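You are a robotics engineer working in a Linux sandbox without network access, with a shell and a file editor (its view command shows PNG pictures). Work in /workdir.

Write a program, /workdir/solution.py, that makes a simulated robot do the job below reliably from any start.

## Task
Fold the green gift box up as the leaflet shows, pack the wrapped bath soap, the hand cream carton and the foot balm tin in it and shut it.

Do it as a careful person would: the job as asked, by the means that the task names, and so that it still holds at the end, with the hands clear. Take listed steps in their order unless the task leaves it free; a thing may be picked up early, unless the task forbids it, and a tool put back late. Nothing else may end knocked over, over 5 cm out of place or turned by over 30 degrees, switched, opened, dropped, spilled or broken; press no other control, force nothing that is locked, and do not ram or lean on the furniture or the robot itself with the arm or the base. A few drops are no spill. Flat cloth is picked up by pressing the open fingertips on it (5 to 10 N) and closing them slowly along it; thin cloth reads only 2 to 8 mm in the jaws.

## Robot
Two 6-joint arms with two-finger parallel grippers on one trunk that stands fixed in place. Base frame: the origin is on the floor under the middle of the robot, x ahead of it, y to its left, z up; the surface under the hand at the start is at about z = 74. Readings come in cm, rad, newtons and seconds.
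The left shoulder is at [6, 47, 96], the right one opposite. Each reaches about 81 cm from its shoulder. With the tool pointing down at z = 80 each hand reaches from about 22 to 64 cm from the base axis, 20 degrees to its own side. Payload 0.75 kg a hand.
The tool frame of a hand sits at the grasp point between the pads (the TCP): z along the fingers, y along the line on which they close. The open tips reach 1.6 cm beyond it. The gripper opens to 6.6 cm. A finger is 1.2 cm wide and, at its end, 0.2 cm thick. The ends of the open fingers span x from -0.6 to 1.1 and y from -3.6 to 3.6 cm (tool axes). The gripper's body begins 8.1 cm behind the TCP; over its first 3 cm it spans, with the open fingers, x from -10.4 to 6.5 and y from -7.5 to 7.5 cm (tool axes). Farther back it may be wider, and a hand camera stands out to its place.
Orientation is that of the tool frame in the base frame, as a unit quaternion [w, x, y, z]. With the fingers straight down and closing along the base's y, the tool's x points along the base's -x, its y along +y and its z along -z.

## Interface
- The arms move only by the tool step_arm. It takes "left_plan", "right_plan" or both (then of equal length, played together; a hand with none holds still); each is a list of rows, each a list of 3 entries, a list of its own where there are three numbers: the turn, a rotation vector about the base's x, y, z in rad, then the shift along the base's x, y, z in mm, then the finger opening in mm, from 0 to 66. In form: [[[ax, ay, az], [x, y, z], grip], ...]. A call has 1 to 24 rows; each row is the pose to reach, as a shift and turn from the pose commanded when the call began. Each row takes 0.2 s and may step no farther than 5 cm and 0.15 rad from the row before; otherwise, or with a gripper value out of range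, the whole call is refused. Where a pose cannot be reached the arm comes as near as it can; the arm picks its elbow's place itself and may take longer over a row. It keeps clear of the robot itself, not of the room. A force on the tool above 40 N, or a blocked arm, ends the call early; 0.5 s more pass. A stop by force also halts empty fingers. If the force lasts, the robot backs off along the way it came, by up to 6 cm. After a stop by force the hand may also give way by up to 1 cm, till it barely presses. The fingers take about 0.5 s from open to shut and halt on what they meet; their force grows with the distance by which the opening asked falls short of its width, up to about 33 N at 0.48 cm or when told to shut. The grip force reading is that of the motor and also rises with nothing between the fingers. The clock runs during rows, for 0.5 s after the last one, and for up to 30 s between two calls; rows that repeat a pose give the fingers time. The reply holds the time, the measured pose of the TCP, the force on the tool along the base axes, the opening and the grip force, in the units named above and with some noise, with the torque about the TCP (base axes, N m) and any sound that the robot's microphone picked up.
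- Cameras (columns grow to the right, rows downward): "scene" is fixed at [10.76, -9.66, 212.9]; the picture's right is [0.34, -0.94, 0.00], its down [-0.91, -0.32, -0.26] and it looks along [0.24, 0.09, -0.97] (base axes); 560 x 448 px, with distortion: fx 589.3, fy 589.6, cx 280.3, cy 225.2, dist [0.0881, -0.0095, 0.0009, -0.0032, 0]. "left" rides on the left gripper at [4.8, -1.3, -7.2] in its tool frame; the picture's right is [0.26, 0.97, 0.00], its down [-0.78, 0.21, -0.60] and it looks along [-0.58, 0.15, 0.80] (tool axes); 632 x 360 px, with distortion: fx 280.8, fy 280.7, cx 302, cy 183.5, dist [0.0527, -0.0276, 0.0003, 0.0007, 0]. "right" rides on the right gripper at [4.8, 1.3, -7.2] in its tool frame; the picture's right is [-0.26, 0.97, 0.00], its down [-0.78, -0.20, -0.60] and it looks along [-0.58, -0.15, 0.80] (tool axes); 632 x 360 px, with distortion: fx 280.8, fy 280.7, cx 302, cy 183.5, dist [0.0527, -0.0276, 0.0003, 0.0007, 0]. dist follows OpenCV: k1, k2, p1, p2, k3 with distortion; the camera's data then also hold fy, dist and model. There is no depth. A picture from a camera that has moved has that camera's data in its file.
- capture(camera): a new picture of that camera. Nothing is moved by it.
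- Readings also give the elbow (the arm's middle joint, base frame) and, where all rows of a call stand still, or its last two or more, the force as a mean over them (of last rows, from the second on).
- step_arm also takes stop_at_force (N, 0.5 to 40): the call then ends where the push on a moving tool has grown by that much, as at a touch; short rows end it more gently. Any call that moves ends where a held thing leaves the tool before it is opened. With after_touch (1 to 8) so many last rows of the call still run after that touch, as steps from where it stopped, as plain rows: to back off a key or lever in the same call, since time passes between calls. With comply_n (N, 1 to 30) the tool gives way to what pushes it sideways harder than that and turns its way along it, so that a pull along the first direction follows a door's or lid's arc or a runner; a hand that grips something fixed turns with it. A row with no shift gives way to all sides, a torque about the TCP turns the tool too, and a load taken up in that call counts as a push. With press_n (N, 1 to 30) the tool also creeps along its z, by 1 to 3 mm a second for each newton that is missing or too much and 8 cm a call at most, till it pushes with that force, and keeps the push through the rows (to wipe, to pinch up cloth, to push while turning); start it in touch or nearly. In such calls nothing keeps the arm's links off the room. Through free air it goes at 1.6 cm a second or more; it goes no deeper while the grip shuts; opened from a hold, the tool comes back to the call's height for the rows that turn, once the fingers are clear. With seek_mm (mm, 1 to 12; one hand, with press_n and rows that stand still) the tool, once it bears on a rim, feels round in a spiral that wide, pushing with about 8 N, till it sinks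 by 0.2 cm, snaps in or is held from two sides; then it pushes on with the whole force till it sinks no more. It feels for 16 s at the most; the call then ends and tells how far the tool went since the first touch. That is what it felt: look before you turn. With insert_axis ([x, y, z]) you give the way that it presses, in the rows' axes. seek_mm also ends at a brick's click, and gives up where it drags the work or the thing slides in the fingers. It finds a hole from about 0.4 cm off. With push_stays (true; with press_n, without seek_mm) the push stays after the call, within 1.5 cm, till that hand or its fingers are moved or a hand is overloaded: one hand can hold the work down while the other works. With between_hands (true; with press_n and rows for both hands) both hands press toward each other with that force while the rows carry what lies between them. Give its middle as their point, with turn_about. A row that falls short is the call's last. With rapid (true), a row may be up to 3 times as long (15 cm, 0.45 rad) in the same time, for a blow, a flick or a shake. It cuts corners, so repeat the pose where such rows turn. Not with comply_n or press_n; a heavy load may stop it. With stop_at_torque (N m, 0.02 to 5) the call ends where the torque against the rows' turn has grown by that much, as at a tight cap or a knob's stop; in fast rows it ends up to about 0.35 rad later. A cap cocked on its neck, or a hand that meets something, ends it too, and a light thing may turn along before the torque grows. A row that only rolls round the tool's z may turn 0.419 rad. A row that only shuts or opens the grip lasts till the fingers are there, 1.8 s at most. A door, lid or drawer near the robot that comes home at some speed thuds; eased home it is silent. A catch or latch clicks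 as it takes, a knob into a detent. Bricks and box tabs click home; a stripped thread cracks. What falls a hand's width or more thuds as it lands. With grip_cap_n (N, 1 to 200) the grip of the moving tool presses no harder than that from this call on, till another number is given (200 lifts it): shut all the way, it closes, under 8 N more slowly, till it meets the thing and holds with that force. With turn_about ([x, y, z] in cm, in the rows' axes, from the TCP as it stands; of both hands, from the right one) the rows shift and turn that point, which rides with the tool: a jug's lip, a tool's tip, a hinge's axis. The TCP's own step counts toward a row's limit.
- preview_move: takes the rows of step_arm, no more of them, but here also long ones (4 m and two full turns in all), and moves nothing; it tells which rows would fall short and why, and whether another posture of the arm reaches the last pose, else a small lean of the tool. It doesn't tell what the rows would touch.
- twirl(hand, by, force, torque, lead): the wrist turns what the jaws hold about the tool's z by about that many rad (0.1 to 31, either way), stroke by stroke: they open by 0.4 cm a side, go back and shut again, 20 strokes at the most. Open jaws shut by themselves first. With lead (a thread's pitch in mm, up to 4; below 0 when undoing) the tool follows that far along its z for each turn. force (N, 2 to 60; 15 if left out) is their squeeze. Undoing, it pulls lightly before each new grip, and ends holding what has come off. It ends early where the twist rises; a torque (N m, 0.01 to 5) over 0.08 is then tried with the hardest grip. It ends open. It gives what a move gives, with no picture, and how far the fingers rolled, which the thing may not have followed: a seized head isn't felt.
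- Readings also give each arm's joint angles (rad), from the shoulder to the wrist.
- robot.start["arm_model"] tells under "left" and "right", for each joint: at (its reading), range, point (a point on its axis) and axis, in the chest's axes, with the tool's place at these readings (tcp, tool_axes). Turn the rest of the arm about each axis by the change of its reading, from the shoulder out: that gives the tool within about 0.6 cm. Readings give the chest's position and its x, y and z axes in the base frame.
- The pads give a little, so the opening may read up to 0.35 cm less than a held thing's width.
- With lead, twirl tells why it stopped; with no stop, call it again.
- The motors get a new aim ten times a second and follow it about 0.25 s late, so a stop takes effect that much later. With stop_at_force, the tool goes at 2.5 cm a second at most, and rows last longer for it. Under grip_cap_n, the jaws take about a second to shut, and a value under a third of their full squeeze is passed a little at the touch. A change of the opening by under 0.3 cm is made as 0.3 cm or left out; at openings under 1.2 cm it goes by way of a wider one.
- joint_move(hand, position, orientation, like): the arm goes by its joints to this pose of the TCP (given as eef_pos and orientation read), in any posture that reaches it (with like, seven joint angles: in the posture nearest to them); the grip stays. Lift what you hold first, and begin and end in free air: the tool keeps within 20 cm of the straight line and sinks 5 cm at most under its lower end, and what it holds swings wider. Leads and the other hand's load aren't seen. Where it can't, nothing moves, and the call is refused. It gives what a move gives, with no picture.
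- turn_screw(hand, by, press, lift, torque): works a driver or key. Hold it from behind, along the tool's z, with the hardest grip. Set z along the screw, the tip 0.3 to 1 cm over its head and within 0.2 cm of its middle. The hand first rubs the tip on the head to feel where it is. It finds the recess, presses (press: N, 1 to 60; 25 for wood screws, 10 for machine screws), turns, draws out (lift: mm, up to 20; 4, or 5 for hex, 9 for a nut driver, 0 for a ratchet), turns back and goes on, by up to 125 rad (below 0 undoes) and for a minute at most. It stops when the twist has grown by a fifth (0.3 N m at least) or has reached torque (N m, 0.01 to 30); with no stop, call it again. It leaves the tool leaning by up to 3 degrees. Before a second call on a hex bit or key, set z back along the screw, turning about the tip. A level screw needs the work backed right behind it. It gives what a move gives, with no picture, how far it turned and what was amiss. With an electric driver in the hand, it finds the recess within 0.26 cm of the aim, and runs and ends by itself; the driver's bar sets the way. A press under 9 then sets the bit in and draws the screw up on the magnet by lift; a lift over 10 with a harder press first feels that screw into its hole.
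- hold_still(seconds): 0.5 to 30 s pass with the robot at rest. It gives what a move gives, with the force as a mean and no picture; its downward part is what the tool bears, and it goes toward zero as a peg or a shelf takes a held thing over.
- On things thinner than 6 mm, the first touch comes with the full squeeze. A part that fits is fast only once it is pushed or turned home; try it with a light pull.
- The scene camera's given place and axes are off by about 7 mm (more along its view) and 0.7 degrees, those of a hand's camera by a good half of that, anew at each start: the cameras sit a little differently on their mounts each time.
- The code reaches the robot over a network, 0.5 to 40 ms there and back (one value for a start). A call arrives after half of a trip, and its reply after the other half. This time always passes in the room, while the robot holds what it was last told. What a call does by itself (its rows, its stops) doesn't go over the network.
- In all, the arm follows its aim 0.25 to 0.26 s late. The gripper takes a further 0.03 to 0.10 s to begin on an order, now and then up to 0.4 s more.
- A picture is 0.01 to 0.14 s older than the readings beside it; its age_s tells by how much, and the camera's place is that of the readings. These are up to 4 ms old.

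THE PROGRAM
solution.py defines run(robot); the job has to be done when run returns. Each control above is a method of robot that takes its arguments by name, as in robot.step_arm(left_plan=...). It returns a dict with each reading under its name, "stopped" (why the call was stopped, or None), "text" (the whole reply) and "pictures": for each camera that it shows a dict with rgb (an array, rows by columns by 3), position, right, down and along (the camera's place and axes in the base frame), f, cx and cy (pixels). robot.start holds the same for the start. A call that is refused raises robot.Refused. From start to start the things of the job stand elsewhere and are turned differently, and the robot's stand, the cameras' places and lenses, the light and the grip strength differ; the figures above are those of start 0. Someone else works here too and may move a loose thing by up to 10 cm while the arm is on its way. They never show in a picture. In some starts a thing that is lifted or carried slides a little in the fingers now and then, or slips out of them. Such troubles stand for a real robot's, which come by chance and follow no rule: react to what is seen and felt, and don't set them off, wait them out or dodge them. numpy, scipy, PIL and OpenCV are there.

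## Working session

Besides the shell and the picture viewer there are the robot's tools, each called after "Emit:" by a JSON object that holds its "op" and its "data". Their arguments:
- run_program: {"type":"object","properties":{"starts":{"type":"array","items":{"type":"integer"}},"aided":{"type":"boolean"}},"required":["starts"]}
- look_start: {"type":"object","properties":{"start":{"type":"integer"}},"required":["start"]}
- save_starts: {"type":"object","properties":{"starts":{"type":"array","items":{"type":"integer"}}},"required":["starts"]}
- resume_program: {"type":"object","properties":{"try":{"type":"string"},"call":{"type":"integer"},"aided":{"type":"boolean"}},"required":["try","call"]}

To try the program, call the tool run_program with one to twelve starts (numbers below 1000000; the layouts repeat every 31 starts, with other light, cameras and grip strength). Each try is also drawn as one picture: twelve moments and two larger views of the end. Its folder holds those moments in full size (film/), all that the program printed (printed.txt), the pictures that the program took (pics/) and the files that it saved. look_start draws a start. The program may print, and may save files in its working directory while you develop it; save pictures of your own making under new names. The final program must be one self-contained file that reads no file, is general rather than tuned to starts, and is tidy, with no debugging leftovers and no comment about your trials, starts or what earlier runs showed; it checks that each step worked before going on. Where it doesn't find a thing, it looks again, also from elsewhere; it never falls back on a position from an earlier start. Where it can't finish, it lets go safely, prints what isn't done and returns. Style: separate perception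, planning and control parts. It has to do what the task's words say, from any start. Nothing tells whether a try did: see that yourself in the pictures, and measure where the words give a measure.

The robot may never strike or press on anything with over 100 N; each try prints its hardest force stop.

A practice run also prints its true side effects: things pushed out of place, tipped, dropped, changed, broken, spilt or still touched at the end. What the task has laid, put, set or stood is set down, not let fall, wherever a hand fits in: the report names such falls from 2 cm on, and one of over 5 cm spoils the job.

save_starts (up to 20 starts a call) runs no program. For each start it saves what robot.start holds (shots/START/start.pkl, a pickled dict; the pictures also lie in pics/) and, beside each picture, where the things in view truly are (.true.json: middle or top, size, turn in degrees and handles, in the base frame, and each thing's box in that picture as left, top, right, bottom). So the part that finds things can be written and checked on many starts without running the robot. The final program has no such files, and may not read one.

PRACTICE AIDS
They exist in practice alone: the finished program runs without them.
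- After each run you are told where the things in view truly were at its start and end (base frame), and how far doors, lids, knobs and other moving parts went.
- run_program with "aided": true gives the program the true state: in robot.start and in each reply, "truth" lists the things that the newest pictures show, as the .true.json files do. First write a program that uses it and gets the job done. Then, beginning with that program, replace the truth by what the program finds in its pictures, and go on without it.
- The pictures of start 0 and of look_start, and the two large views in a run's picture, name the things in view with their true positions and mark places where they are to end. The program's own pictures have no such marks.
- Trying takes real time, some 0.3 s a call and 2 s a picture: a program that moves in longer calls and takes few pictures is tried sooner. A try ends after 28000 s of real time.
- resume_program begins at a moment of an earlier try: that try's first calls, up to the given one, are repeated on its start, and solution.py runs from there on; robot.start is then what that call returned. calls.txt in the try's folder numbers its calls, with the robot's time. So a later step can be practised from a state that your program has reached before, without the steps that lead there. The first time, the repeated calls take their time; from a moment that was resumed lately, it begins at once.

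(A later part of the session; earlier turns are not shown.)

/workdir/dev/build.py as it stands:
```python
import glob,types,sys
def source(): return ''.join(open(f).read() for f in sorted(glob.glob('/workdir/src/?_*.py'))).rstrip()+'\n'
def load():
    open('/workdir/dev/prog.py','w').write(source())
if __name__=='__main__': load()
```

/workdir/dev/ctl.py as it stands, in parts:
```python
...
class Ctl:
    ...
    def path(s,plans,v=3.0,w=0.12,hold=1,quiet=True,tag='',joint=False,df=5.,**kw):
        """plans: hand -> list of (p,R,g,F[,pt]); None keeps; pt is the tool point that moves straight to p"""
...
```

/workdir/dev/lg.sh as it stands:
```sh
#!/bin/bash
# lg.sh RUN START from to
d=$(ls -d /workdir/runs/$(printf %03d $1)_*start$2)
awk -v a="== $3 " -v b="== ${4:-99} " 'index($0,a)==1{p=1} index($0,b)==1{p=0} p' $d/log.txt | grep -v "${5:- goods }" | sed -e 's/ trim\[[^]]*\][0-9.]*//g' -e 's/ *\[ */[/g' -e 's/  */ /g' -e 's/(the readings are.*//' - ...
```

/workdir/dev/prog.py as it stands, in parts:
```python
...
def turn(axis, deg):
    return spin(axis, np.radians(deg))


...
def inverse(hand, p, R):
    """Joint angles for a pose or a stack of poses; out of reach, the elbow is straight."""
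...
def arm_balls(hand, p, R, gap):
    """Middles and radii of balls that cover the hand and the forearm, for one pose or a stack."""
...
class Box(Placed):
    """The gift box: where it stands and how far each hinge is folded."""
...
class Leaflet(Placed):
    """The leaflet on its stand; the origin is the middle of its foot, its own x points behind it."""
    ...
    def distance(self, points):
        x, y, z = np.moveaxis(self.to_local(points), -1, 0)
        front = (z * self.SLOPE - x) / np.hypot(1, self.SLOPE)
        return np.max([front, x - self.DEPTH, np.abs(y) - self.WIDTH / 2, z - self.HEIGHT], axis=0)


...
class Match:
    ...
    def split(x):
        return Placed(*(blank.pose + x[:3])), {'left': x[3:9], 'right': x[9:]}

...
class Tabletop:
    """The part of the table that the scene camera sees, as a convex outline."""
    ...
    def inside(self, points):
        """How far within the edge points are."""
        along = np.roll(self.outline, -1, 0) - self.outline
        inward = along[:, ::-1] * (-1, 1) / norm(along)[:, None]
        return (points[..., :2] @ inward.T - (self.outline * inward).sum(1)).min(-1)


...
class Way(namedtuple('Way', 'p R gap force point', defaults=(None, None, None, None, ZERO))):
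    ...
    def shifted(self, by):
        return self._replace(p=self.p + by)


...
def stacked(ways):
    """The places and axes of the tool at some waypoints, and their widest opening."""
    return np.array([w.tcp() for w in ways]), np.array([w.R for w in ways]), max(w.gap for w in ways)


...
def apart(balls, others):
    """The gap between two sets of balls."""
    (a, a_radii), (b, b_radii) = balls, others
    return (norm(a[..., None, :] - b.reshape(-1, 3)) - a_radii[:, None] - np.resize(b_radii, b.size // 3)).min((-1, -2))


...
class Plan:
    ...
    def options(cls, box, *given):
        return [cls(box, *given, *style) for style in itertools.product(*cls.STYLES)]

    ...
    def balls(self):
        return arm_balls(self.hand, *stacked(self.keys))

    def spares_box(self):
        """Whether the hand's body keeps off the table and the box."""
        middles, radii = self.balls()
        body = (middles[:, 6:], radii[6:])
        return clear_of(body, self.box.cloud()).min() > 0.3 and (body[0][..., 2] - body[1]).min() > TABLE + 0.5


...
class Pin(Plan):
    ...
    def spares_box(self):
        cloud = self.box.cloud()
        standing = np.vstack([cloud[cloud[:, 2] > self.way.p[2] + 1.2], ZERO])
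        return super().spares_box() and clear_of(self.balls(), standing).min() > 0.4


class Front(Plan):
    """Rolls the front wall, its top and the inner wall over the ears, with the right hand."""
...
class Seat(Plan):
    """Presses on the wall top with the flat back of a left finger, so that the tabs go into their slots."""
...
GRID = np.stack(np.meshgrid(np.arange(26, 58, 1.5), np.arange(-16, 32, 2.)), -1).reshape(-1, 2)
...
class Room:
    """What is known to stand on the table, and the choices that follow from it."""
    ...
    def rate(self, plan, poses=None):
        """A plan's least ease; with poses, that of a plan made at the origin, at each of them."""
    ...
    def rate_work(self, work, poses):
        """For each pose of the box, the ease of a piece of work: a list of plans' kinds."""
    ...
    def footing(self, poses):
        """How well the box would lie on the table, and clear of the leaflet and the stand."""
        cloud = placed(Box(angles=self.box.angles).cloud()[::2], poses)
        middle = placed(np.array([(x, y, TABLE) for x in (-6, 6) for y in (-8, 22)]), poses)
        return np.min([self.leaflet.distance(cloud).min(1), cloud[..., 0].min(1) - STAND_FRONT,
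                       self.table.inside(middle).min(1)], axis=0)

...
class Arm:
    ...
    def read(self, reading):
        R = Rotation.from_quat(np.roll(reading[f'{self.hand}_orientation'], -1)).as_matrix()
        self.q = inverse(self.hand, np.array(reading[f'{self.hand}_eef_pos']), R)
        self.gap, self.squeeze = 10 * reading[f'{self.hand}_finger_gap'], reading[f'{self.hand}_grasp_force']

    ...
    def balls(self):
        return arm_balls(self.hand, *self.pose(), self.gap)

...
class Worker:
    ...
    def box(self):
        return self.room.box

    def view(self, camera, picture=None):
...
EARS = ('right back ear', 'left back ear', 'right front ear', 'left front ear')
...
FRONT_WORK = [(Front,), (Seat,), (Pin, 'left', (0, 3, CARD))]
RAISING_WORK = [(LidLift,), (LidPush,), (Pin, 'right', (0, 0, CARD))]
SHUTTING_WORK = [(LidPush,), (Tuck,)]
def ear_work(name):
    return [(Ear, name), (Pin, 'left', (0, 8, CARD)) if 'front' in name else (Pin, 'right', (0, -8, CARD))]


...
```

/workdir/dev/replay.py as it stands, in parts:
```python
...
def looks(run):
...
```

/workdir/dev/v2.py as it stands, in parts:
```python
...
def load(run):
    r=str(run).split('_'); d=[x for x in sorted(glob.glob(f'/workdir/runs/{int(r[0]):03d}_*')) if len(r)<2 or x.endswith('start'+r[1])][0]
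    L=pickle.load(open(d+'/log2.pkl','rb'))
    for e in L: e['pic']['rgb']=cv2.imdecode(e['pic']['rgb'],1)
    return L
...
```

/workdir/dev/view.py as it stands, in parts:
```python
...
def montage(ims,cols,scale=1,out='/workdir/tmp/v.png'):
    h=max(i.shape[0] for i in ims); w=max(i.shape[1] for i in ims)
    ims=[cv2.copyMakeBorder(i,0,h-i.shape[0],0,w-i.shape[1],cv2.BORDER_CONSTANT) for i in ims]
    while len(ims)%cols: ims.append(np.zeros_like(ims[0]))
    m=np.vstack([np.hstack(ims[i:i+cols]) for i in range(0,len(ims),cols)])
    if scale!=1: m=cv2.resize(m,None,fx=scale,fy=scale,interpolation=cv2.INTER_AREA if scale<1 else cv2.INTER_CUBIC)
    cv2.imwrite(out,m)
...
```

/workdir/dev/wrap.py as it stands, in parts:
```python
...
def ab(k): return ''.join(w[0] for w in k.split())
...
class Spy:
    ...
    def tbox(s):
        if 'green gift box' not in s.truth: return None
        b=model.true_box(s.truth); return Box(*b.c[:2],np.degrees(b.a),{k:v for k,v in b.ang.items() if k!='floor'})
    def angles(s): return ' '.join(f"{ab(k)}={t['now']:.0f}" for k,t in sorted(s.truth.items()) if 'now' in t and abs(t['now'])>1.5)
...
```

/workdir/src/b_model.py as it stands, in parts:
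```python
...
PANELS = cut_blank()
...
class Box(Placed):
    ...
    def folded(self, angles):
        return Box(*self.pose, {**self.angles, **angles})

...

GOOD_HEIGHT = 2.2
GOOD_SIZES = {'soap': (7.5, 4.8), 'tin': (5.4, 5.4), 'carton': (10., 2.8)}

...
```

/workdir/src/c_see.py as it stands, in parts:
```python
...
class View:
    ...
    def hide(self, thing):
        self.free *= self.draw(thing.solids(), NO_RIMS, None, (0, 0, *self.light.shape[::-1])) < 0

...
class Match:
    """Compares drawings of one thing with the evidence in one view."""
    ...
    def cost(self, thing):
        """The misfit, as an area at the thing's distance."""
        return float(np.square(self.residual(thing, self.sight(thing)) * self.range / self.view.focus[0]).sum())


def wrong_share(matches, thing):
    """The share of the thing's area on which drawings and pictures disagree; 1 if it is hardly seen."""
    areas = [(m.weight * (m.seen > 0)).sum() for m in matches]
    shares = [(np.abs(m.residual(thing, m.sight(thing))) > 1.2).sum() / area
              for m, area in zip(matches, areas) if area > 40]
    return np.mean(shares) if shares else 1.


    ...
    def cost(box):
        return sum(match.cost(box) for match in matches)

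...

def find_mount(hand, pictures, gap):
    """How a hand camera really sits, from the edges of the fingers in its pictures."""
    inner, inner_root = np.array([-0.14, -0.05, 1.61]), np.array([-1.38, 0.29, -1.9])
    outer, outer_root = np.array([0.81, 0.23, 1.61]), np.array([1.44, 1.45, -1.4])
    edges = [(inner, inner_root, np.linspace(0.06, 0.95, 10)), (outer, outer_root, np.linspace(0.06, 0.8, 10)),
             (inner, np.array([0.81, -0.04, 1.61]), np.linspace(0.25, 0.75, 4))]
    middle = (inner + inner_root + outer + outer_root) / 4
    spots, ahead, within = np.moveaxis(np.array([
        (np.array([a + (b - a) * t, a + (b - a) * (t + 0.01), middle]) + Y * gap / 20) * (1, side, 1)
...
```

```bash
cd /workdir && cat > dev/feas.py <<'E'
import sys,pickle; sys.path.insert(0,'/workdir/dev')
from wrap import *
L=pickle.load(open('/workdir/tmp/layouts.pkl','rb'))
def room(k):
    r=Room(); r.box=Box(*L[k][0],{'left side':82,'right side':82}); r.table=Tabletop.__new__(Tabletop); r.table.outline=L[k][1]; r.leaflet=Leaflet(*L[k][2]); return r
if __name__=='__main__':
    works={'front':FRONT_WORK,'rwing':[(Bend,'right lid wing')],'lwing':[(Bend,'left lid wing')],'flap':[(Bend,'lid flap')],'raise':RAISING_WORK,'shut':SHUTTING_WORK,**{ab(n):ear_work(n) for n in EARS}}
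    sel=sys.argv[1].split(',') if len(sys.argv)>1 else list(works)
    poses=np.array([(*s,y) for s in GRID for y in np.arange(-60.,61,10)])
    for k in ([int(x) for x in sys.argv[2].split(',')] if len(sys.argv)>2 else range(31)):
        r=room(k); f=r.footing(poses); P=poses[f>0.5]; o=f'{k:2d} {L[k][0][2]:4.0f} n={len(P):4d}'
        for n in sel:
            a=r.rate_work(works[n],P); o+=f' {n} {a.max():.1f}({(a>0.8).sum()})'
        print(o,flush=True)
E
python3 dev/feas.py front,raise,shut
```

```text
 0   21 n=2580 front 2.5(151) raise 2.5(356) shut 2.5(923)
 1   32 n=1929 front 2.5(128) raise 2.5(348) shut 2.5(854)
 2  -14 n=2165 front 2.5(137) raise 2.5(228) shut 2.5(721)
 3   18 n=2521 front 2.5(150) raise 2.5(227) shut 2.5(722)
 4   13 n=1491 front 2.5(116) raise 2.5(207) shut 2.5(653)
 5   27 n=1307 front 2.5(96) raise 2.5(342) shut 2.5(726)
 6   16 n=1038 front 2.5(71) raise 2.5(257) shut 2.5(589)
 7   26 n= 396 front 2.5(15) raise 2.5(114) shut 2.5(254)
 8    2 n= 445 front 2.5(18) raise 2.5(141) shut 2.5(296)
 9   -9 n=2670 front 2.5(136) raise 2.5(219) shut 2.5(702)
10   17 n=1436 front 2.5(112) raise 2.5(343) shut 2.5(802)
11  -17 n=1361 front 2.5(118) raise 2.5(348) shut 2.5(816)
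12   27 n=1527 front 2.5(127) raise 2.5(327) shut 2.5(796)
13   31 n=1647 front 2.5(121) raise 2.5(219) shut 2.5(678)
14  -22 n= 755 front 2.5(71) raise 2.5(271) shut 2.5(560)
15   22 n=1482 front 2.5(118) raise 2.5(346) shut 2.5(811)
16  -18 n=1516 front 2.5(89) raise 2.5(317) shut 2.5(737)
17  -13 n=2730 front 2.5(145) raise 2.5(226) shut 2.5(719)
18    7 n=1490 front 2.5(109) raise 2.5(314) shut 2.5(729)
19   -2 n=2226 front 2.5(130) raise 2.5(219) shut 2.5(682)
20   -8 n=1366 front 2.5(105) raise 2.5(329) shut 2.5(755)
21  -37 n=1690 front 2.5(124) raise 2.5(342) shut 2.5(834)
22   -7 n=1894 front 2.5(125) raise 2.5(353) shut 2.5(885)
23   22 n=1567 front 2.5(124) raise 2.5(301) shut 2.5(735)
24   21 n= 466 front 2.5(26) raise 2.5(124) shut 2.5(308)
25   48 n= 785 front -1.0(0) raise 2.5(89) shut 2.5(187)
26    0 n=1519 front 2.5(118) raise 2.5(341) shut 2.5(819)
27    1 n=2212 front 2.5(149) raise 2.5(356) shut 2.5(915)
28   23 n=1162 front 2.5(84) raise 2.5(319) shut 2.5(690)
29    4 n=1985 front 2.5(127) raise 2.5(228) shut 2.5(702)
30   11 n=1261 front 2.5(107) raise 2.5(323) shut 2.5(740)
```

```bash
cd /workdir && cat > tmp/t.py <<'E'
import sys; sys.path.insert(0,'/workdir/dev')
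from feas import *
r=room(25)
def terms(plan):
    p,R,gap=stacked(plan.keys); hand=plan.hand
    q = inverse(hand, p, R) + SAG
    joints = 25 * np.minimum(q - JOINT_LOW, JOINT_HIGH - q)
    stretch = 1.5*(UPPER_ARM + FOREARM) * (np.cos(0.075) - np.cos((q[..., 2] - ELBOW_OFFSET) / 2))
    m,rad=arm_balls(hand,p,R,gap)
    print(' joints',joints.min(-1),joints.argmin(-1),'\n stretch',stretch,'stand',(np.maximum(m[..., 0] - STAND_FRONT, m[..., 2] - STAND_TOP)-rad).min(-1),'leaf',(r.leaflet.distance(m)-rad).min(-1),'\n table',r.table.inside(np.array([k.p for k in plan.keys])))
for pose in ([44,-6,10],[44,-4,20],[44,-2,30],[42,4,30],[40,10,40]):
    print(pose,r.footing(np.array([pose],float))); terms(Front(Box(*pose)))
E
python3 tmp/t.py
```

```text
[44, -6, 10] [1.]
 joints [17.9 14.2 12.6 11.5  8.9 11.1 -1.3] [1 1 1 1 1 1 1] 
 stretch [22.6 21.8 22.8 12.4 17.2 16.8 -0.1] stand [18.4 17.7 16.4 15.6 17.5 16.7 10.4] leaf [41.3 35.6 37.5 31.3 35.3 31.6 23.6] 
 table [-1.7 -1.2 -1.5  3.7  1.8  8.   8.2]
[44, -4, 20] [3.1]
 joints [13.4 10.8  8.7  9.2  4.   7.2 -3.9] [1 1 1 1 1 1 2] 
 stretch [13.5 14.2 13.5  8.6  7.4  9.2 -0.3] stand [19.2 16.9 17.5 15.4 16.  16.1 11.4] leaf [35.6 30.7 31.7 28.3 29.  27.1 20.7] 
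 table [ 2.9  3.3  3.1  6.9  6.5 11.1 11.2]
[44, -2, 30] [1.9]
 joints [ 7.2  6.4  2.9  6.4 -6.   1.  -3.9] [1 1 1 1 1 1 2] 
 stretch [ 4.3  6.6  4.2  4.8 -0.3  1.7 -0.3] stand [16.7 15.3 15.7 13.3 18.2 14.4 12.2] leaf [29.8 25.9 25.9 25.4 23.4 22.7 18.1] 
 table [ 7.9  8.1  8.  10.3 11.4 14.2 14.3]
[42, 4, 30] [-0.1]
 joints [ 7.   5.2  2.7  1.3 -6.  -2.1 -3.9] [1 1 1 1 1 1 2] 
 stretch [ 4.   5.   4.   0.5 -0.3  0.  -0.3] stand [16.4 14.1 14.6 10.1 17.  13.1 11.9] leaf [27.8 23.9 23.9 23.3 20.7 20.7 16.1] 
 table [10.7 10.9 10.8 13.1 14.2 17.  17.1]
[40, 10, 40] [-5.4]
 joints [-3.9 -3.9 -4.8 -3.9 -5.7 -4.1 -3.9] [2 2 1 2 1 1 2] 
 stretch [-0.3 -0.3 -0.3 -0.3 -0.3 -0.3 -0.3] stand [16.6 13.3 17.   7.6 21.3 15.8 11.6] leaf [21.3 18.3 17.4 19.8 13.8 15.7 13.1] 
 table [17.2 17.2 17.2 18.  20.6 21.5 21.5]
```

```bash
cd /workdir && cat > tmp/t.py <<'E'
import sys; sys.path.insert(0,'/workdir/dev')
from feas import *
r=room(25)
class F2(Front):
    def lay_out(self,slant,aside):
        self.slant,self.aside=slant,aside
        return super().lay_out()
    def rolling(self, y, z, tilt, gap, push=None):
        way = self.way(y, z, tilt, gap, push).shifted(self.aside * self.box.R[:, 0])
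        return way._replace(R=turn(self.back, np.interp(tilt, [5, 30], [self.slant, 0])) @ way.R)
poses=np.array([(*s,y) for s in GRID for y in np.arange(-60.,61,10)]); P=poses[r.footing(poses)>0.5]
seat=r.rate_work([(Seat,)],P)
b=Box(43,-4,15)
for sl,asd in ((12,3.3),(6,3.3),(0,3.3),(6,4.3),(0,4.3),(-6,4.3),(0,5.3),(-8,5.3)):
    a=np.minimum(r.rate(F2(Box(),sl,asd),P),seat); f=F2(b,sl,asd); w=f.rolling(-8.4,2.6,0,9); bl=arm_balls('right',w.tcp(),w.R,16)
    pins=[p for y in (2,3.5,5) for p in Pin.options(b,'left',(0,y,CARD)) if p.spares_box()]
    print(sl,asd,a.max().round(1),(a>0.8).sum(),P[a.argmax()],[apart(s.balls(),bl).min().round(1) for s in Seat.options(b)],max(apart(p.balls(),f.balls()).min() for p in pins).round(1))
E
python3 tmp/t.py
```

```text
12 3.3 -1.0 0 [38.  0. 10.] [np.float64(3.8), np.float64(3.3), np.float64(5.3)] 4.4
6 3.3 1.5 2 [41. -4. 20.] [np.float64(2.7), np.float64(2.8), np.float64(4.2)] 3.9
0 3.3 2.5 11 [42.5 -4.  20. ] [np.float64(1.6), np.float64(2.0), np.float64(3.1)] 3.5
6 4.3 1.2 2 [42.5 -6.  20. ] [np.float64(3.6), np.float64(3.1), np.float64(5.1)] 4.5
0 4.3 2.3 5 [42.5 -4.  20. ] [np.float64(2.5), np.float64(2.5), np.float64(4.0)] 4.0
-6 4.3 2.5 21 [42.5 -4.  20. ] [np.float64(1.4), np.float64(1.9), np.float64(2.9)] 3.5
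0 5.3 1.5 3 [41. -4. 20.] [np.float64(3.4), np.float64(2.9), np.float64(5.0)] 4.5
-8 5.3 2.5 19 [42.5 -4.  20. ] [np.float64(2.0), np.float64(2.1), np.float64(3.6)] 3.9
```

```bash
cd /workdir && dev/lg.sh 99 311 13 99 xxxx | head -30; echo -----; dev/lg.sh 99 312 15 99 xxxx | head -30;  echo ----; dev/lg.sh 99 312 8 9 | head -40
```

```text
== 13 #558 pack the carton[549s] bw=23 fw=90 iw=95 lbe=88 lfe=90 llw=91 ls=89 lf=70 rbe=88 rfe=90 rlw=91 rs=89 wt=84
 #562 goods carton[53.7 -30.1 0.3]e[-0.9 0.2 0.3] z75.1 t0
 #572 goods carton[60.7 -28.7 180.2]e[-0.6 0.3 0.2] z75.1 t0
 #574 goods carton[60.7 -28.6 180.1]e[-0.6 0.4 0.1] z75.1 t0
 #584 goods carton[60.5 -29.2 0.4]e[-1. -0.3 0.4] z75.1 t0
 #586 goods carton[61.1 -28.5 0.2]e[-0.4 0.4 0.2] z75.1 t0
 #596 put r[35.5 1.9 -6.5] e[-0.5 0.3 -0.4] w0.005
 #606 goods carton[31.3 -0.3 81.4]e[-1.1 -2.1 -1.6] z75.4 t0
 #608 goods carton[31.7 2. 83.2]e[-0.7 0.2 0.2] z75.4 t0
 #617 put r[35.5 1.9 -6.5] e[-0.5 0.3 -0.4] w0.005
 #627 goods carton[31.6 0.8 82.3]e[-0.9 -1. -0.7] z75.4 t0
 #630 goods carton[31.8 1.6 83.8]e[-0.7 -0.2 0.8] z75.4 t0
 #641 put r[35.5 1.9 -6.5] e[-0.5 0.3 -0.4] w0.005
 #650 goods carton[31.4 -0.2 82. ]e[-1.1 -2. -1. ] z75.4 t0
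FAILED Trouble('the carton could not be moved')
travel err[0.4 0.7 1. ][-0.1 0.1 -0.2]
#650[592s] bw=23 fw=90 iw=95 lbe=88 lfe=90 llw=91 ls=89 lf=70 rbe=88 rfe=90 rlw=91 rs=89 wt=84
-----
== 15 #676 pack the soap[599s] bw=22 fw=90 iw=98 lbe=88 lfe=90 llw=92 ls=89 lf=71 rbe=90 rfe=90 rlw=90 rs=89 wt=81
 #678 goods soap[66.6 -12.8 3.5]e[0.6 -0.2 1.5] z75.1 t0
 !683['right hand out of reach, approached as far as the arm can: row 3 (row 3: joint 2 at its end (1 is at the shoul']
Trying again: a move was stopped: out of reach.
 #687 persist[39.1 1.2 -13.1] e[0.4 -0.2 -0.6] w0.000
 #689 goods soap[66.5 -12.8 2.3]e[0.5 -0.2 0.3] z75.1 t0
 #706 goods soap[108.4 60.9 51.5]e[65.8 98.9 5.5] z75.1 t0
FAILED Trouble('the soap is out of reach')
travel err[0.3 0.6 0.9][-0.1 0.1 -0.1]
#706[613s] bw=22 fw=90 iw=98 lbe=88 lfe=90 llw=92 ls=89 lf=71 rbe=90 rfe=90 rlw=90 rs=89 wt=81
----
== 8 #257 roll the front wall over the ears[245s] lbe=89 lfe=90 ls=80 rbe=90 rfe=88 rs=82
 plan Front () 2.3 
 plan Pin ('left', (0, 11.5, 0.28), 30, 0, 270) 13.5 8.4
 #281 approach l[39.3 0.7 -9.1] e[0.4 -0.3 -0.1] w0.001
 #290 approach r[39.3 0.7 -9.1] e[0.4 -0.3 -0.2] fw=-3/0 wt=-2/1 iw=8/0 w0.001
 #313 approach r[39.1 0.6 -9.8] e[0.4 -0.3 0. ] fw=25/29 wt=22/20 iw=19/16 w0.000
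Trying again: the inner wall did not come down.
 #326 persist[39.4 2.4 -8.2] e[0.4 -0.3 -0.1] fw=54/53 wt=57/29 iw=-5/26 w0.000
 move Carry ('left side', 'left', -1, 4, 0)[39.4 2.4 -8.2] ->[39.5 0. -10. ]
 #330 approach l[39.4 2.4 -8.2] e[0.4 -0.3 -0.1] w0.000
 #338 move_box l[39.6 0.3 -9.1] e[0.4 -0.4 -0. ] w0.001
 plan Front () 2.2 
 plan Pin ('left', (0, 11.5, 0.28), 30, 0, 270) 13.3 8.4
 #342 approach l[39.6 0.4 -9. ] e[0.4 -0.3 0.1] w0.001
 #351 approach r[39.6 0.3 -9.1] e[0.4 -0.4 0.1] fw=55/53 wt=68/29 iw=105/26 w0.002
Trying again: the inner wall did not come down.
 #366 persist[40. 1.8 -9.1] e[0.4 -0.4 0.1] fw=58/53 wt=3/30 iw=107/70 w0.000
 move Carry ('left side', 'left', 1, 4, 0)[40. 1.8 -9.1] ->[39.5 0. -10. ]
 #370 approach l[40. 1.8 -9.2] e[0.4 -0.4 -0.1] w0.003
 #379 move_box l[39.9 0. -9.7] e[0.4 -0.4 -0. ] w0.003
 plan Front () 2.4 
 plan Pin ('left', (0, 11.5, 0.28), 30, 0, 270) 13.0 8.4
 #383 approach l[39.9 0. -9.5] e[0.4 -0.4 0.1] w0.002
 #391 approach r[39.9 0. -9.7] e[0.4 -0.4 0.1] fw=58/53 wt=5/30 iw=104/70 w0.000
Trying again: the inner wall did not come down.
 #405 persist[40.2 2.1 -10. ] e[0.4 -0.4 0.1] fw=57/53 wt=12/28 iw=95/70 w0.000
 move Carry ('left side', 'left', 1, 4, 0)[40.2 2.1 -10. ] ->[39.5 0. -10. ]
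 #409 approach l[40.2 2.1 -10.1] e[0.4 -0.4 0.1] w0.004
 #416 move_box l[39.9 0.1 -10.1] e[0.5 -0.4 0.1] w0.003
 plan Front () 2.5 
 plan Pin ('left', (0, 11.5, 0.28), 30, 0, 270) 12.9 8.4
 #420 approach l[39.8 0.1 -10. ] e[0.4 -0.4 0.1] w0.000
 #429 approach r[39.8 0.1 -10.1] e[0.4 -0.4 0.1] fw=57/53 wt=15/28 iw=92/70 w0.000
 plan Seat ((-6.3, 0, 1),) 4.1 
 #443 approach l[39.8 -0.1 -8.7] e[0.7 -0.3 0.3] w0.001
 !449['heard: click, click']
 #457 fold_front r[39.6 -0.1 -10.3] e[0.4 -0.3 -0. ] w0.001
```

```bash
cd /workdir && dev/lg.sh 99 310 9 12 | head -30; dev/lg.sh 99 310 17 99 | head -60
```

```text
== 9 #393 fold the right lid wing[379s] fw=90 iw=94 lbe=88 lfe=90 ls=89 rbe=89 rfe=90 rs=89 wt=86
 plan Bend ('right lid wing', 'left', 1, 0) 5.7 
 #399 approach l[38.8 0.9 -11.2] e[-0.3 -0.2 -0.4] rlw=5/0 w0.000
 #410 bend l[38.4 1.3 -11.1] e[-0.3 -0.1 -0.4] rlw=10/15 w0.000
 #419 bend l[37.9 1.4 -9. ] e[-0.3 -0.1 -0.5] rlw=25/33 w0.000
 #428 bend l[38.3 1.4 -9. ] e[-0.3 -0.1 -0.4] rlw=52/57 w0.000
 #440 bend l[38.3 1.5 -9.2] e[-0.3 -0.2 -0.4] rlw=78/81 w0.000
 #451 bend l[38.4 1.6 -9.4] e[-0.3 -0.2 -0.4] rlw=82/84 w0.000
 #461 bend l[38.2 1.8 -9.7] e[-0.3 -0.1 -0.4] rlw=88/90 w0.000
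== 10 #461 fold the left lid wing[442s] fw=90 iw=94 lbe=88 lfe=90 ls=89 rbe=89 rfe=90 rlw=90 rs=89 wt=85
 plan Bend ('left lid wing', 'left', 1, 0) 5.0 
 #466 approach l[38.2 1.8 -9.8] e[-0.3 -0.1 -0.4] llw=1/1 w0.000
 #477 bend l[38.2 1.8 -10.7] e[-0.3 -0.1 -0.6] llw=7/16 w0.000
 #485 bend l[38.2 1.8 -10.9] e[-0.2 -0.2 -0.5] llw=31/35 w0.000
 #495 bend l[37.8 2. -10.7] e[-0.2 -0.1 -0.5] llw=81/81 w0.000
 #505 bend l[37.3 2.1 -10.4] e[-0.3 -0.2 -0.5] llw=91/90 w0.000
== 11 #505 fold the lid flap[488s] fw=90 iw=94 lbe=88 lfe=90 llw=90 ls=89 rbe=89 rfe=90 rlw=90 rs=89 wt=85
 plan Bend ('lid flap', 'left', 1, 0) 9.3 
 #509 approach l[37.3 2.1 -10.4] e[-0.3 -0.2 -0.5] lf=-2/0 w0.000
 #521 bend l[37.1 1.7 -10.3] e[-0.3 -0.1 -0.5] lf=20/17 w0.000
 #530 bend l[37.1 1.4 -10.1] e[-0.3 -0.1 -0.4] lf=35/34 w0.000
 #540 bend l[37. 1.6 -10. ] e[-0.3 -0.1 -0.5] lf=75/75 w0.000
== 17 #693 shut the lid[609s] bw=22 fw=90 iw=94 lbe=88 lfe=90 llw=90 ls=89 lf=73 rbe=88 rfe=90 rlw=90 rs=89 wt=85
 plan Tuck (1,) 6.3 
 #696 approach r[36.8 1.4 -10. ] e[-0.3 -0. -0.6] bw=19/22 l=2/-1 w0.001
 plan LidPush (1,) 14.1 
 #705 approach l[36.8 1.4 -9.9] e[-0.3 -0. -0.5] bw=22/22 l=-1/-1 w0.000
 #712 swing_lid r[36.7 1.3 -10.1] e[-0.4 0. -0.7] l=51/57 lf=54/72 w0.041
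 #726 shut r[35.2 2.5 -16.9] e[-0.1 0.3 -0.7] l=58/62 w0.010
Trying again: the lid has sprung open.
 #730 persist[35.2 2.6 -17.5] e[-0.1 0.4 -1.3] bw=53/49 l=91/51 lf=45/43 w0.042
 plan Tuck (1,) 2.9 
 #733 approach r[35. 2.2 -16.8] e[-0.3 0. -0.6] bw=49/49 l=52/51 w0.001
 plan LidPush (1,) 12.6 
 #742 approach l[35. 2.1 -16.9] e[-0.3 -0.1 -0.6] bw=48/49 l=52/51 w0.000
 #748 swing_lid r[35. 2.4 -17.3] e[-0.4 -0.1 -1.1] l=70/89 lf=48/35 w0.007
 #760 shut r[35.2 2.6 -18.1] e[-0.2 -0.1 -2.1] l=66/67 w0.027
Trying again: the lid has sprung open.
 #764 persist[35.1 2.6 -17.2] e[-0.3 -0.1 -0.7] bw=52/50 l=53/55 lf=81/5 w0.008
 plan Tuck (1,) 3.0 
 #767 approach r[35.1 2.7 -17.2] e[-0.3 -0. -0.8] bw=61/50 l=37/55 w0.006
 plan LidPush (1,) 12.4 
 #776 approach l[35. 2.5 -16.9] e[-0.4 -0.2 -0.4] bw=94/50 l=-5/55 w0.011
 #782 swing_lid r[35.2 2.8 -17.8] e[-0.2 0.3 -0.8] l=46/58 lf=48/5 w0.020
 #795 shut r[35.8 4.9 -18.4] e[0.4 2.4 -1.6] l=14/56 w0.136
Trying again: the lid has sprung open.
 #799 persist[35.6 3.7 -18.1] e[0.2 1.2 -1.1] bw=71/52 l=94/56 lf=29/12 w0.030
 plan Tuck (1,) 2.3 
 #802 approach r[35.1 2.4 -17.7] e[-0.3 -0.1 -0.9] bw=77/52 l=17/56 w0.007
 plan LidPush (1,) 12.2 
 #809 approach l[35.1 2.4 -17.6] e[-0.4 -0.1 -0.6] bw=77/52 l=18/56 w0.009
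 #815 swing_lid r[35.1 2.3 -18. ] e[-0.5 -0.1 -0.3] l=71/91 lf=39/-3 w0.035
 #827 shut r[36.3 2.2 -14.4] e[-0.2 0.2 -0.4] l=56/62 w0.007
Trying again: the lid has sprung open.
 #831 persist[36.1 1.9 -14.7] e[-0.4 -0. -1. ] bw=61/50 l=37/56 lf=86/7 w0.022
 plan Tuck (1,) 4.3 
 #834 approach r[36.2 1.9 -14.6] e[-0.3 0. -0.8] bw=62/50 l=36/56 w0.012
 plan LidPush (1,) 12.9 
 #841 approach l[36.1 1.9 -14.4] e[-0.4 -0. -0.6] bw=71/50 l=25/56 w0.029
 #847 swing_lid r[36.3 2.2 -14.4] e[-0.2 0.3 -0.3] l=46/58 lf=46/7 w0.022
 #862 shut r[37.7 1.4 -9.5] e[-0.2 0.3 0.4] l=38/57 w0.056
Trying again: the lid has sprung open.
 #866 persist[37.6 1. -10.2] e[-0.3 -0.1 -0.5] bw=53/51 l=53/56 lf=99/1 w0.005
 plan Tuck (1,) 6.6 
 #869 approach r[37.6 1.1 -10.1] e[-0.3 -0. -0.6] bw=53/51 l=54/56 w0.016
 plan LidPush (1,) 13.8 
 #878 approach l[37.5 1. -10.1] e[-0.4 -0.1 -0.6] bw=71/51 l=24/56 w0.028
 #884 swing_lid r[37.7 1.4 -10.4] e[-0.2 0.3 -0.6] l=44/57 lf=46/1 w0.024
 #897 shut r[39.8 0.3 -2.2] e[-0.2 0.3 -1.1] l=53/59 w0.006
FAILED Setback('the lid has sprung open')
travel err[0.4 0.6 0.9][-0.1 0.1 -0.1]
#897[802s] bw=82 fw=90 iw=95 lbe=89 lfe=90 llw=88 ls=89 l=59 rbe=89 rfe=90 rlw=88 rs=89 wt=84
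```

```bash
cd /workdir && cat dev/v2.py | head -30; cat dev/ov.py; python3 dev/v2.py 099_310 "[711,712,725,726]" 2 1.0; sed -n 712,724p runs/099_start310/calls.txt
```

```text
import sys,pickle,glob,cv2,numpy as np; sys.path.insert(0,'/workdir/dev')
from view import montage,bright
def load(run):
    r=str(run).split('_'); d=[x for x in sorted(glob.glob(f'/workdir/runs/{int(r[0]):03d}_*')) if len(r)<2 or x.endswith('start'+r[1])][0]
    L=pickle.load(open(d+'/log2.pkl','rb'))
    for e in L: e['pic']['rgb']=cv2.imdecode(e['pic']['rgb'],1)
    return L
if __name__=='__main__':
    L=load(sys.argv[1]); sel=eval(sys.argv[2]); cols=int(sys.argv[3]) if len(sys.argv)>3 else 3; sc=float(sys.argv[4]) if len(sys.argv)>4 else 0.7
    ims=[]
    for e in L:
        if e['n'] not in sel: continue
        im=e['pic']['rgb'][:,:,::-1]
        if e['cam']!='scene': im=im[::-1,::-1]
        else: im=im[60:420]
        im=bright(im.copy()); cv2.putText(im,f"#{e['n']} {e['cam']} {e['tag']}",(4,18),0,0.6,(0,255,255),2); ims.append(im)
    montage(ims,cols,sc)
"""overlay tools on logged looks"""
import sys,pickle; sys.path.insert(0,'/workdir/dev')
import prog,model
from prog import *
from v2 import load
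from view import montage,bright
np.set_printoptions(precision=1,suppress=True,linewidth=200)
def tbox(e):
    b=model.true_box(e['truth']); return Box(*b.c[:2],np.degrees(b.a),{k:v for k,v in b.ang.items() if k!='floor'})
def view(e):
    eyes,room,arms=pickle.loads(e['state'])
    if e['cam']=='scene': v=eyes.scene_view(e['pic'])
    else:
        a=arms[e['cam']]; a.read_picture(e['pic']); v=eyes.hand_view(e['cam'],e['pic'],a.q+a.offsets,a.gap)
    v.hide(room.leaflet); v.room=room; return v
def panel(v,box,flip=False):
    ev,w=v.card_evidence(); H,W=ev.shape
    d=v.draw(box.solids(),box.rims()[box.rims_in_sight(v.camera()[0])],None,(0,0,W,H))
    im=np.dstack([128+100*ev*w]*3); m=(d-ev)*w
    im[...,2]+=np.clip(m,0,2)*60; im[...,0]+=np.clip(-m,0,2)*60
    im=np.clip(im,0,255).astype(np.uint8)
    if W<400: im=cv2.resize(im,None,fx=2,fy=2)[::-1,::-1].copy(); d=cv2.resize(d,None,fx=2,fy=2)[::-1,::-1]
    im[cv2.Canny((d>0).astype(np.uint8)*255,50,100)>0]=(0,255,255)
    return im if W<400 else im[60:420]
712 1208.6 s capture
713 1211.3 s step_arm
714 1212.3 s step_arm
715 1213.2 s step_arm
716 1218.6 s step_arm
717 1219.7 s step_arm
718 1222.0 s step_arm
719 1223.5 s step_arm
720 1226.5 s step_arm
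721 1228.0 s step_arm
722 1229.5 s step_arm
723 1232.1 s step_arm
724 1237.0 s step_arm
```

View /workdir/tmp/v.png

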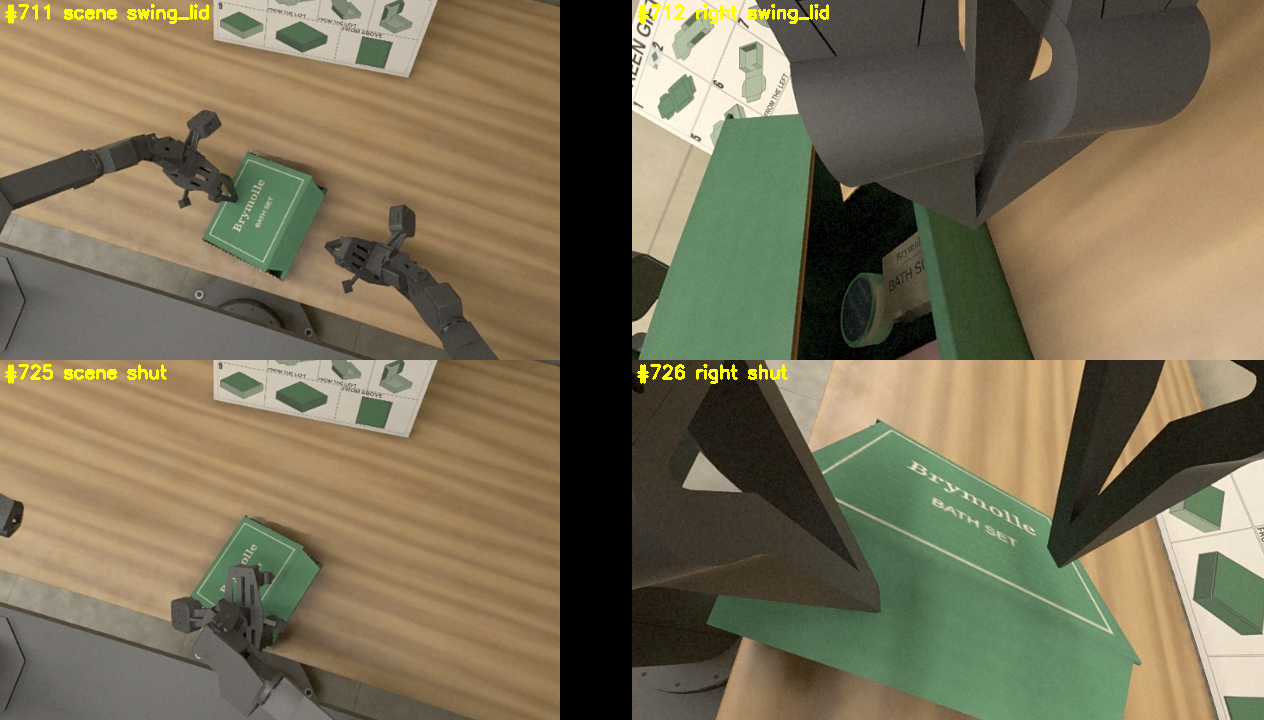

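```bash
cd /workdir && grep -H "swing_lid" runs/*/log.txt runs/*/printed.txt 2>/dev/null | sed -e 's/ trim\[[^]]*\][0-9.]*//g' -e 's/  */ /g' -e 's/runs.//' | cut -c1-150 | tail -32; cat dev/replay.py
```

```text
091_start26/log.txt: #729 swing_lid r [36.8 3.7 -9.4] e[ 0.5 -0.4 -1.1] l=51/57 lf=56/70 w0.051
091_start26/log.txt: #764 swing_lid r [ 38.1 2.9 -12.8] e[ 0.6 -0.1 -0.9] l=46/58 lf=59/61 w0.056
091_start5/log.txt: #625 swing_lid r [35.6 0.8 -9. ] e[ 0. 0.2 -0.4] l=54/58 lf=50/70 w0.041
091_start5/log.txt: #655 swing_lid r [ 37.8 2.4 -10.3] e[ 0.7 0.6 -0.4] l=46/56 lf=78/75 w0.046
091_start5/log.txt: #690 swing_lid r [ 38.4 2.4 -13.6] e[ 0.7 0.8 -0.7] l=39/56 lf=73/60 w0.019
099_start310/log.txt: #712 swing_lid r [ 36.7 1.3 -10.1] e[-0.4 0. -0.7] l=51/57 lf=54/72 w0.041
099_start310/log.txt: #748 swing_lid r [ 35. 2.4 -17.3] e[-0.4 -0.1 -1.1] l=70/89 lf=48/35 w0.007
099_start310/log.txt: #782 swing_lid r [ 35.2 2.8 -17.8] e[-0.2 0.3 -0.8] l=46/58 lf=48/5 w0.020
099_start310/log.txt: #815 swing_lid r [ 35.1 2.3 -18. ] e[-0.5 -0.1 -0.3] l=71/91 lf=39/-3 w0.035
099_start310/log.txt: #847 swing_lid r [ 36.3 2.2 -14.4] e[-0.2 0.3 -0.3] l=46/58 lf=46/7 w0.022
099_start310/log.txt: #884 swing_lid r [ 37.7 1.4 -10.4] e[-0.2 0.3 -0.6] l=44/57 lf=46/1 w0.024
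099_start313/log.txt: #666 swing_lid r [ 37. 0.2 -10.7] e[-0. -0.3 -0.9] l=60/59 lf=68/68 w0.039
099_start318/log.txt: #737 swing_lid r [40.7 2.5 20.2] e[ 0.4 -0.2 -0.5] l=68/67 lf=74/72 w0.006
099_start320/log.txt: #589 swing_lid r [35.6 -0.8 -7.7] e[-0.1 0.7 0.5] l=52/52 lf=72/72 w0.102
079_start26/printed.txt: #721 swing_lid r [37.3 5.8 -4.6] e[ 1.1 -0.5 -0.1] l=57/56 lf=74/72 w0.070
096_start5/printed.txt: #630 swing_lid r [36. 0.7 -9.1] e[ 0.4 0.2 -0.4] l=54/58 lf=50/70 w0.045
097_start5/printed.txt: #625 swing_lid r [36.1 0.6 -8.6] e[0.6 0.1 0.1] l=59/59 lf=70/70 w0.031
"""replay logged looks: python3 dev/replay.py 91_5,91_12 [tagfilter]"""
import sys; sys.path.insert(0,'/workdir/dev')
from ov import *
def ab(k): return ''.join(w[0] for w in k.split())
def looks(run):
    L=load(run); out=[]
    for i,e in enumerate(L):
        if e['cam']=='scene' and 'box' in e:
            g=[e]
            for f in L[i+1:i+3]:
                if f['cam']!='scene' and f.get('box') is not None and np.allclose(f['box'].pose,e['box'].pose): g.append(f)
                else: break
            out.append(g)
    return out
def redo(g,fix=None):
    views=[view(e) for e in g]; prior=views[0].room.box; e=g[-1]
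    if fix: prior=fix(prior,e)
    return track_box(views,prior,e['hinges'] or {},e['drift'])
if __name__=='__main__':
    flt=sys.argv[2].split(',') if len(sys.argv)>2 else None
    def fix(b,e): return b.folded(LATCHED) if e['truth']['inner wall']['now']>88 else b
    for run in sys.argv[1].split(','):
        for g in looks(run):
            e=g[-1]; H=e['hinges'] or {}
            if not H or flt and not any(ab(k) in flt for k in H): continue
            b,w=redo(g,fix); T=tbox(e); o=e['box']
            err=lambda b:max(abs(b.angles[k]-T.angles[k]) for k in H)
            if max(err(b),err(o))>5: print(run,e['n'],e['tag'],''.join(x['cam'][0] for x in g),*[f"{ab(k)}={T.angles[k]:.0f}:{o.angles[k]:.0f}>{b.angles[k]:.0f}" for k in H],f'w{w:.3f}')
```

```bash
cd /workdir && cat > tmp/t.py <<'E'
import sys; sys.path.insert(0,'/workdir/dev')
from replay import *
S=[]
for run,ns in (('99_310',(712,748,782,847)),('99_313',(666,)),('99_318',(737,)),('99_320',(589,)),('91_26',(729,764)),('91_5',(625,655,690)),('91_12',None),('97_5',(625,))):
    try: G=looks(run)
    except Exception as e: print(run,e); continue
    for g in G:
        if g[-1]['tag']=='swing_lid' and (ns is None or g[-1]['n'] in ns): S.append((run,g))
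pickle.dump(S,open('tmp/flaps.pkl','wb')); print([(r,g[-1]['n']) for r,g in S])
ims=[]
for r,g in S:
    if g[-1]['n'] in (748,847,764,655,690): continue
    im=g[-1]['pic']['rgb'][::-1,::-1,::-1].copy(); cv2.putText(im,f"{r} {g[-1]['n']}",(4,18),0,0.6,(0,255,255),2); ims.append(im)
montage(ims[:9],3,0.66)
E
python3 tmp/t.py
```

```text
[('99_310', 712), ('99_310', 748), ('99_310', 782), ('99_310', 847), ('99_313', 666), ('99_318', 737), ('99_320', 589), ('91_26', 729), ('91_26', 764), ('91_5', 625), ('91_5', 655), ('91_5', 690), ('97_5', 625)]
```

View /workdir/tmp/v.png

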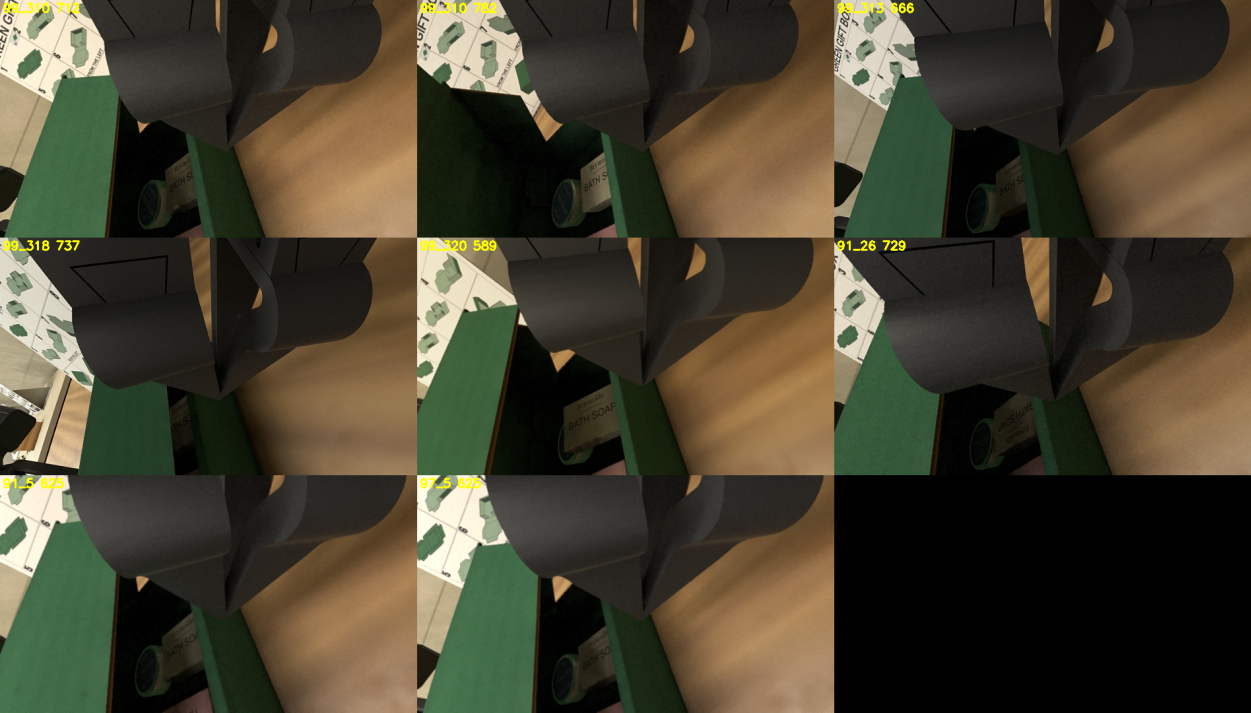

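```bash
cd /workdir && python3 - <<'E'
import re
p='src/b_model.py'; s=open(p).read()
s=s.replace('''GOOD_HEIGHT = 2.2
''','''class Parts:
    """Some of the box's panels, to be drawn by themselves."""

    def __init__(self, box, *names):
        self.box, self.names = box, names

    def solids(self):
        return [solid for name, solid in zip(PANELS, self.box.solids()) if name in self.names]


GOOD_HEIGHT = 2.2
''')
open(p,'w').write(s)
p='src/c_see.py'; s=open(p).read()
s=s.replace('''def find_mount(hand''','''def find_flap(view, box):
    """The box with its half-shut lid as seen from the front, where the flap is lit and the inside dark; or None."""
    view.hide(Parts(box, 'front wall', 'wall top'))
    green = (view.green > 0.05) & (view.free > 0)
    lit = green & (view.light > max(0.5 * np.percentile(np.r_[view.light[green], 0], 90), 80))
    match, best = Match(view, (2. * lit - 1, view.free), box, 200), np.array([66., 54.])

    def cover(angles):
        return Parts(box.folded(dict(zip(('lid', 'lid flap'), angles))), 'lid', 'lid flap')

    for step, count in ((3, 8), (1, 3), (0.4, 2)):
        offsets = itertools.product(range(-count, count + 1), repeat=2)
        best = min(best + step * np.array(list(offsets)) * (1, 2), key=lambda angles: match.cost(cover(angles)))
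    return cover(best).box if wrong_share([match], cover(best)) < 0.3 else None


def find_mount(hand''')
open(p,'w').write(s)
E
python3 dev/build.py; cat > tmp/t.py <<'E'
import sys,time; sys.path.insert(0,'/workdir/dev')
from replay import *
S=pickle.load(open('tmp/flaps.pkl','rb'))
ws=prog.wrong_share; W=[]
def f(*a): W.append(ws(*a)); return W[-1]
prog.wrong_share=f
for r,g in S:
    e=g[-1]; v=view(e); T=tbox(e); t=time.time(); b=find_flap(v,v.room.box.folded({'back wall':90}))
    print(r,e['n'],[round(T.angles[k]) for k in ('back wall','lid','lid flap')],b and [round(b.angles[k]) for k in ('lid','lid flap')],round(W[-1],3),round(time.time()-t,1))
E
python3 tmp/t.py
```

```text
99_310 712 [90, 57, 72] [56, 33] 0.153 0.4
99_310 748 [87, 89, 35] [78, 2] 0.122 0.4
99_310 782 [81, 58, 5] None 1.265 0.4
99_310 847 [80, 58, 7] None 1.281 0.3
99_313 666 [90, 59, 68] [62, 16] 0.086 0.3
99_318 737 [90, 67, 72] [68, 54] 0.048 0.3
99_320 589 [90, 52, 72] None 0.611 0.3
91_26 729 [90, 57, 70] [59, 30] 0.147 0.3
91_26 764 [81, 58, 61] None 4.412 0.3
91_5 625 [90, 58, 70] [59, 32] 0.072 0.4
91_5 655 [80, 56, 75] None 4.663 0.4
91_5 690 [76, 56, 60] None 2.895 0.3
97_5 625 [90, 59, 70] [59, 64] 0.027 0.3
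```

```bash
cd /workdir && python3 - <<'E'
import re
p='src/c_see.py'; s=open(p).read()
a=s.index('def find_flap'); b=s.index('def find_mount')
s=s[:a]+'''def find_lid(view, box):
    """The angle of the half-shut lid, from the front, where its bent flap is lit and the inside dark; or None."""
    view.hide(Parts(box, 'front wall', 'wall top'))
    green = (view.green > 0.05) & (view.free > 0)
    lit = green & (view.light > max(0.5 * np.percentile(np.r_[view.light[green], 0], 90), 80))
    match = Match(view, (2. * lit - 1, view.free), box, 200)
    covers = {angle: Parts(box.folded({'lid': angle}), 'lid', 'lid flap') for angle in np.arange(40., 76)}
    angle = min(covers, key=lambda angle: match.cost(covers[angle]))
    return angle if wrong_share([match], covers[angle]) < 0.35 else None


'''+s[b:]
open(p,'w').write(s)
E
python3 dev/build.py; cat > tmp/t.py <<'E'
import sys,time; sys.path.insert(0,'/workdir/dev')
from replay import *
S=pickle.load(open('tmp/flaps.pkl','rb'))
ws=prog.wrong_share; W=[]
def f(*a): W.append(ws(*a)); return W[-1]
prog.wrong_share=f
for r,g in S:
    e=g[-1]; T=tbox(e); o=[]
    for F in (64,72,80):
        v=view(e); o+=[find_lid(v,v.room.box.folded({'back wall':90,'lid flap':F})),round(W[-1],2)]
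    print(r,e['n'],[round(T.angles[k]) for k in ('back wall','lid','lid flap')],round(v.room.box.angles['lid flap']),*o)
E
python3 tmp/t.py
```

```text
99_310 712 [90, 57, 72] 75 56.0 0.15 56.0 0.16 55.0 0.22
99_310 748 [87, 89, 35] 45 75.0 0.12 75.0 0.12 75.0 0.12
99_310 782 [81, 58, 5] 81 None 3.58 None 3.58 None 3.58
99_310 847 [80, 58, 7] 86 None 3.91 None 3.91 None 3.91
99_313 666 [90, 59, 68] 75 59.0 0.08 58.0 0.18 59.0 0.23
99_318 737 [90, 67, 72] 76 68.0 0.06 68.0 0.08 68.0 0.08
99_320 589 [90, 52, 72] 76 None 0.61 None 0.61 None 0.61
91_26 729 [90, 57, 70] 75 58.0 0.15 57.0 0.16 40.0 0.16
91_26 764 [81, 58, 61] 11 None 29.71 None 29.71 None 29.71
91_5 625 [90, 58, 70] 76 59.0 0.04 58.0 0.08 57.0 0.1
91_5 655 [80, 56, 75] 92 None 28.38 None 28.38 None 28.38
91_5 690 [76, 56, 60] 82 None 13.5 None 13.5 None 13.5
97_5 625 [90, 59, 70] 76 59.0 0.09 59.0 0.1 59.0 0.15
```

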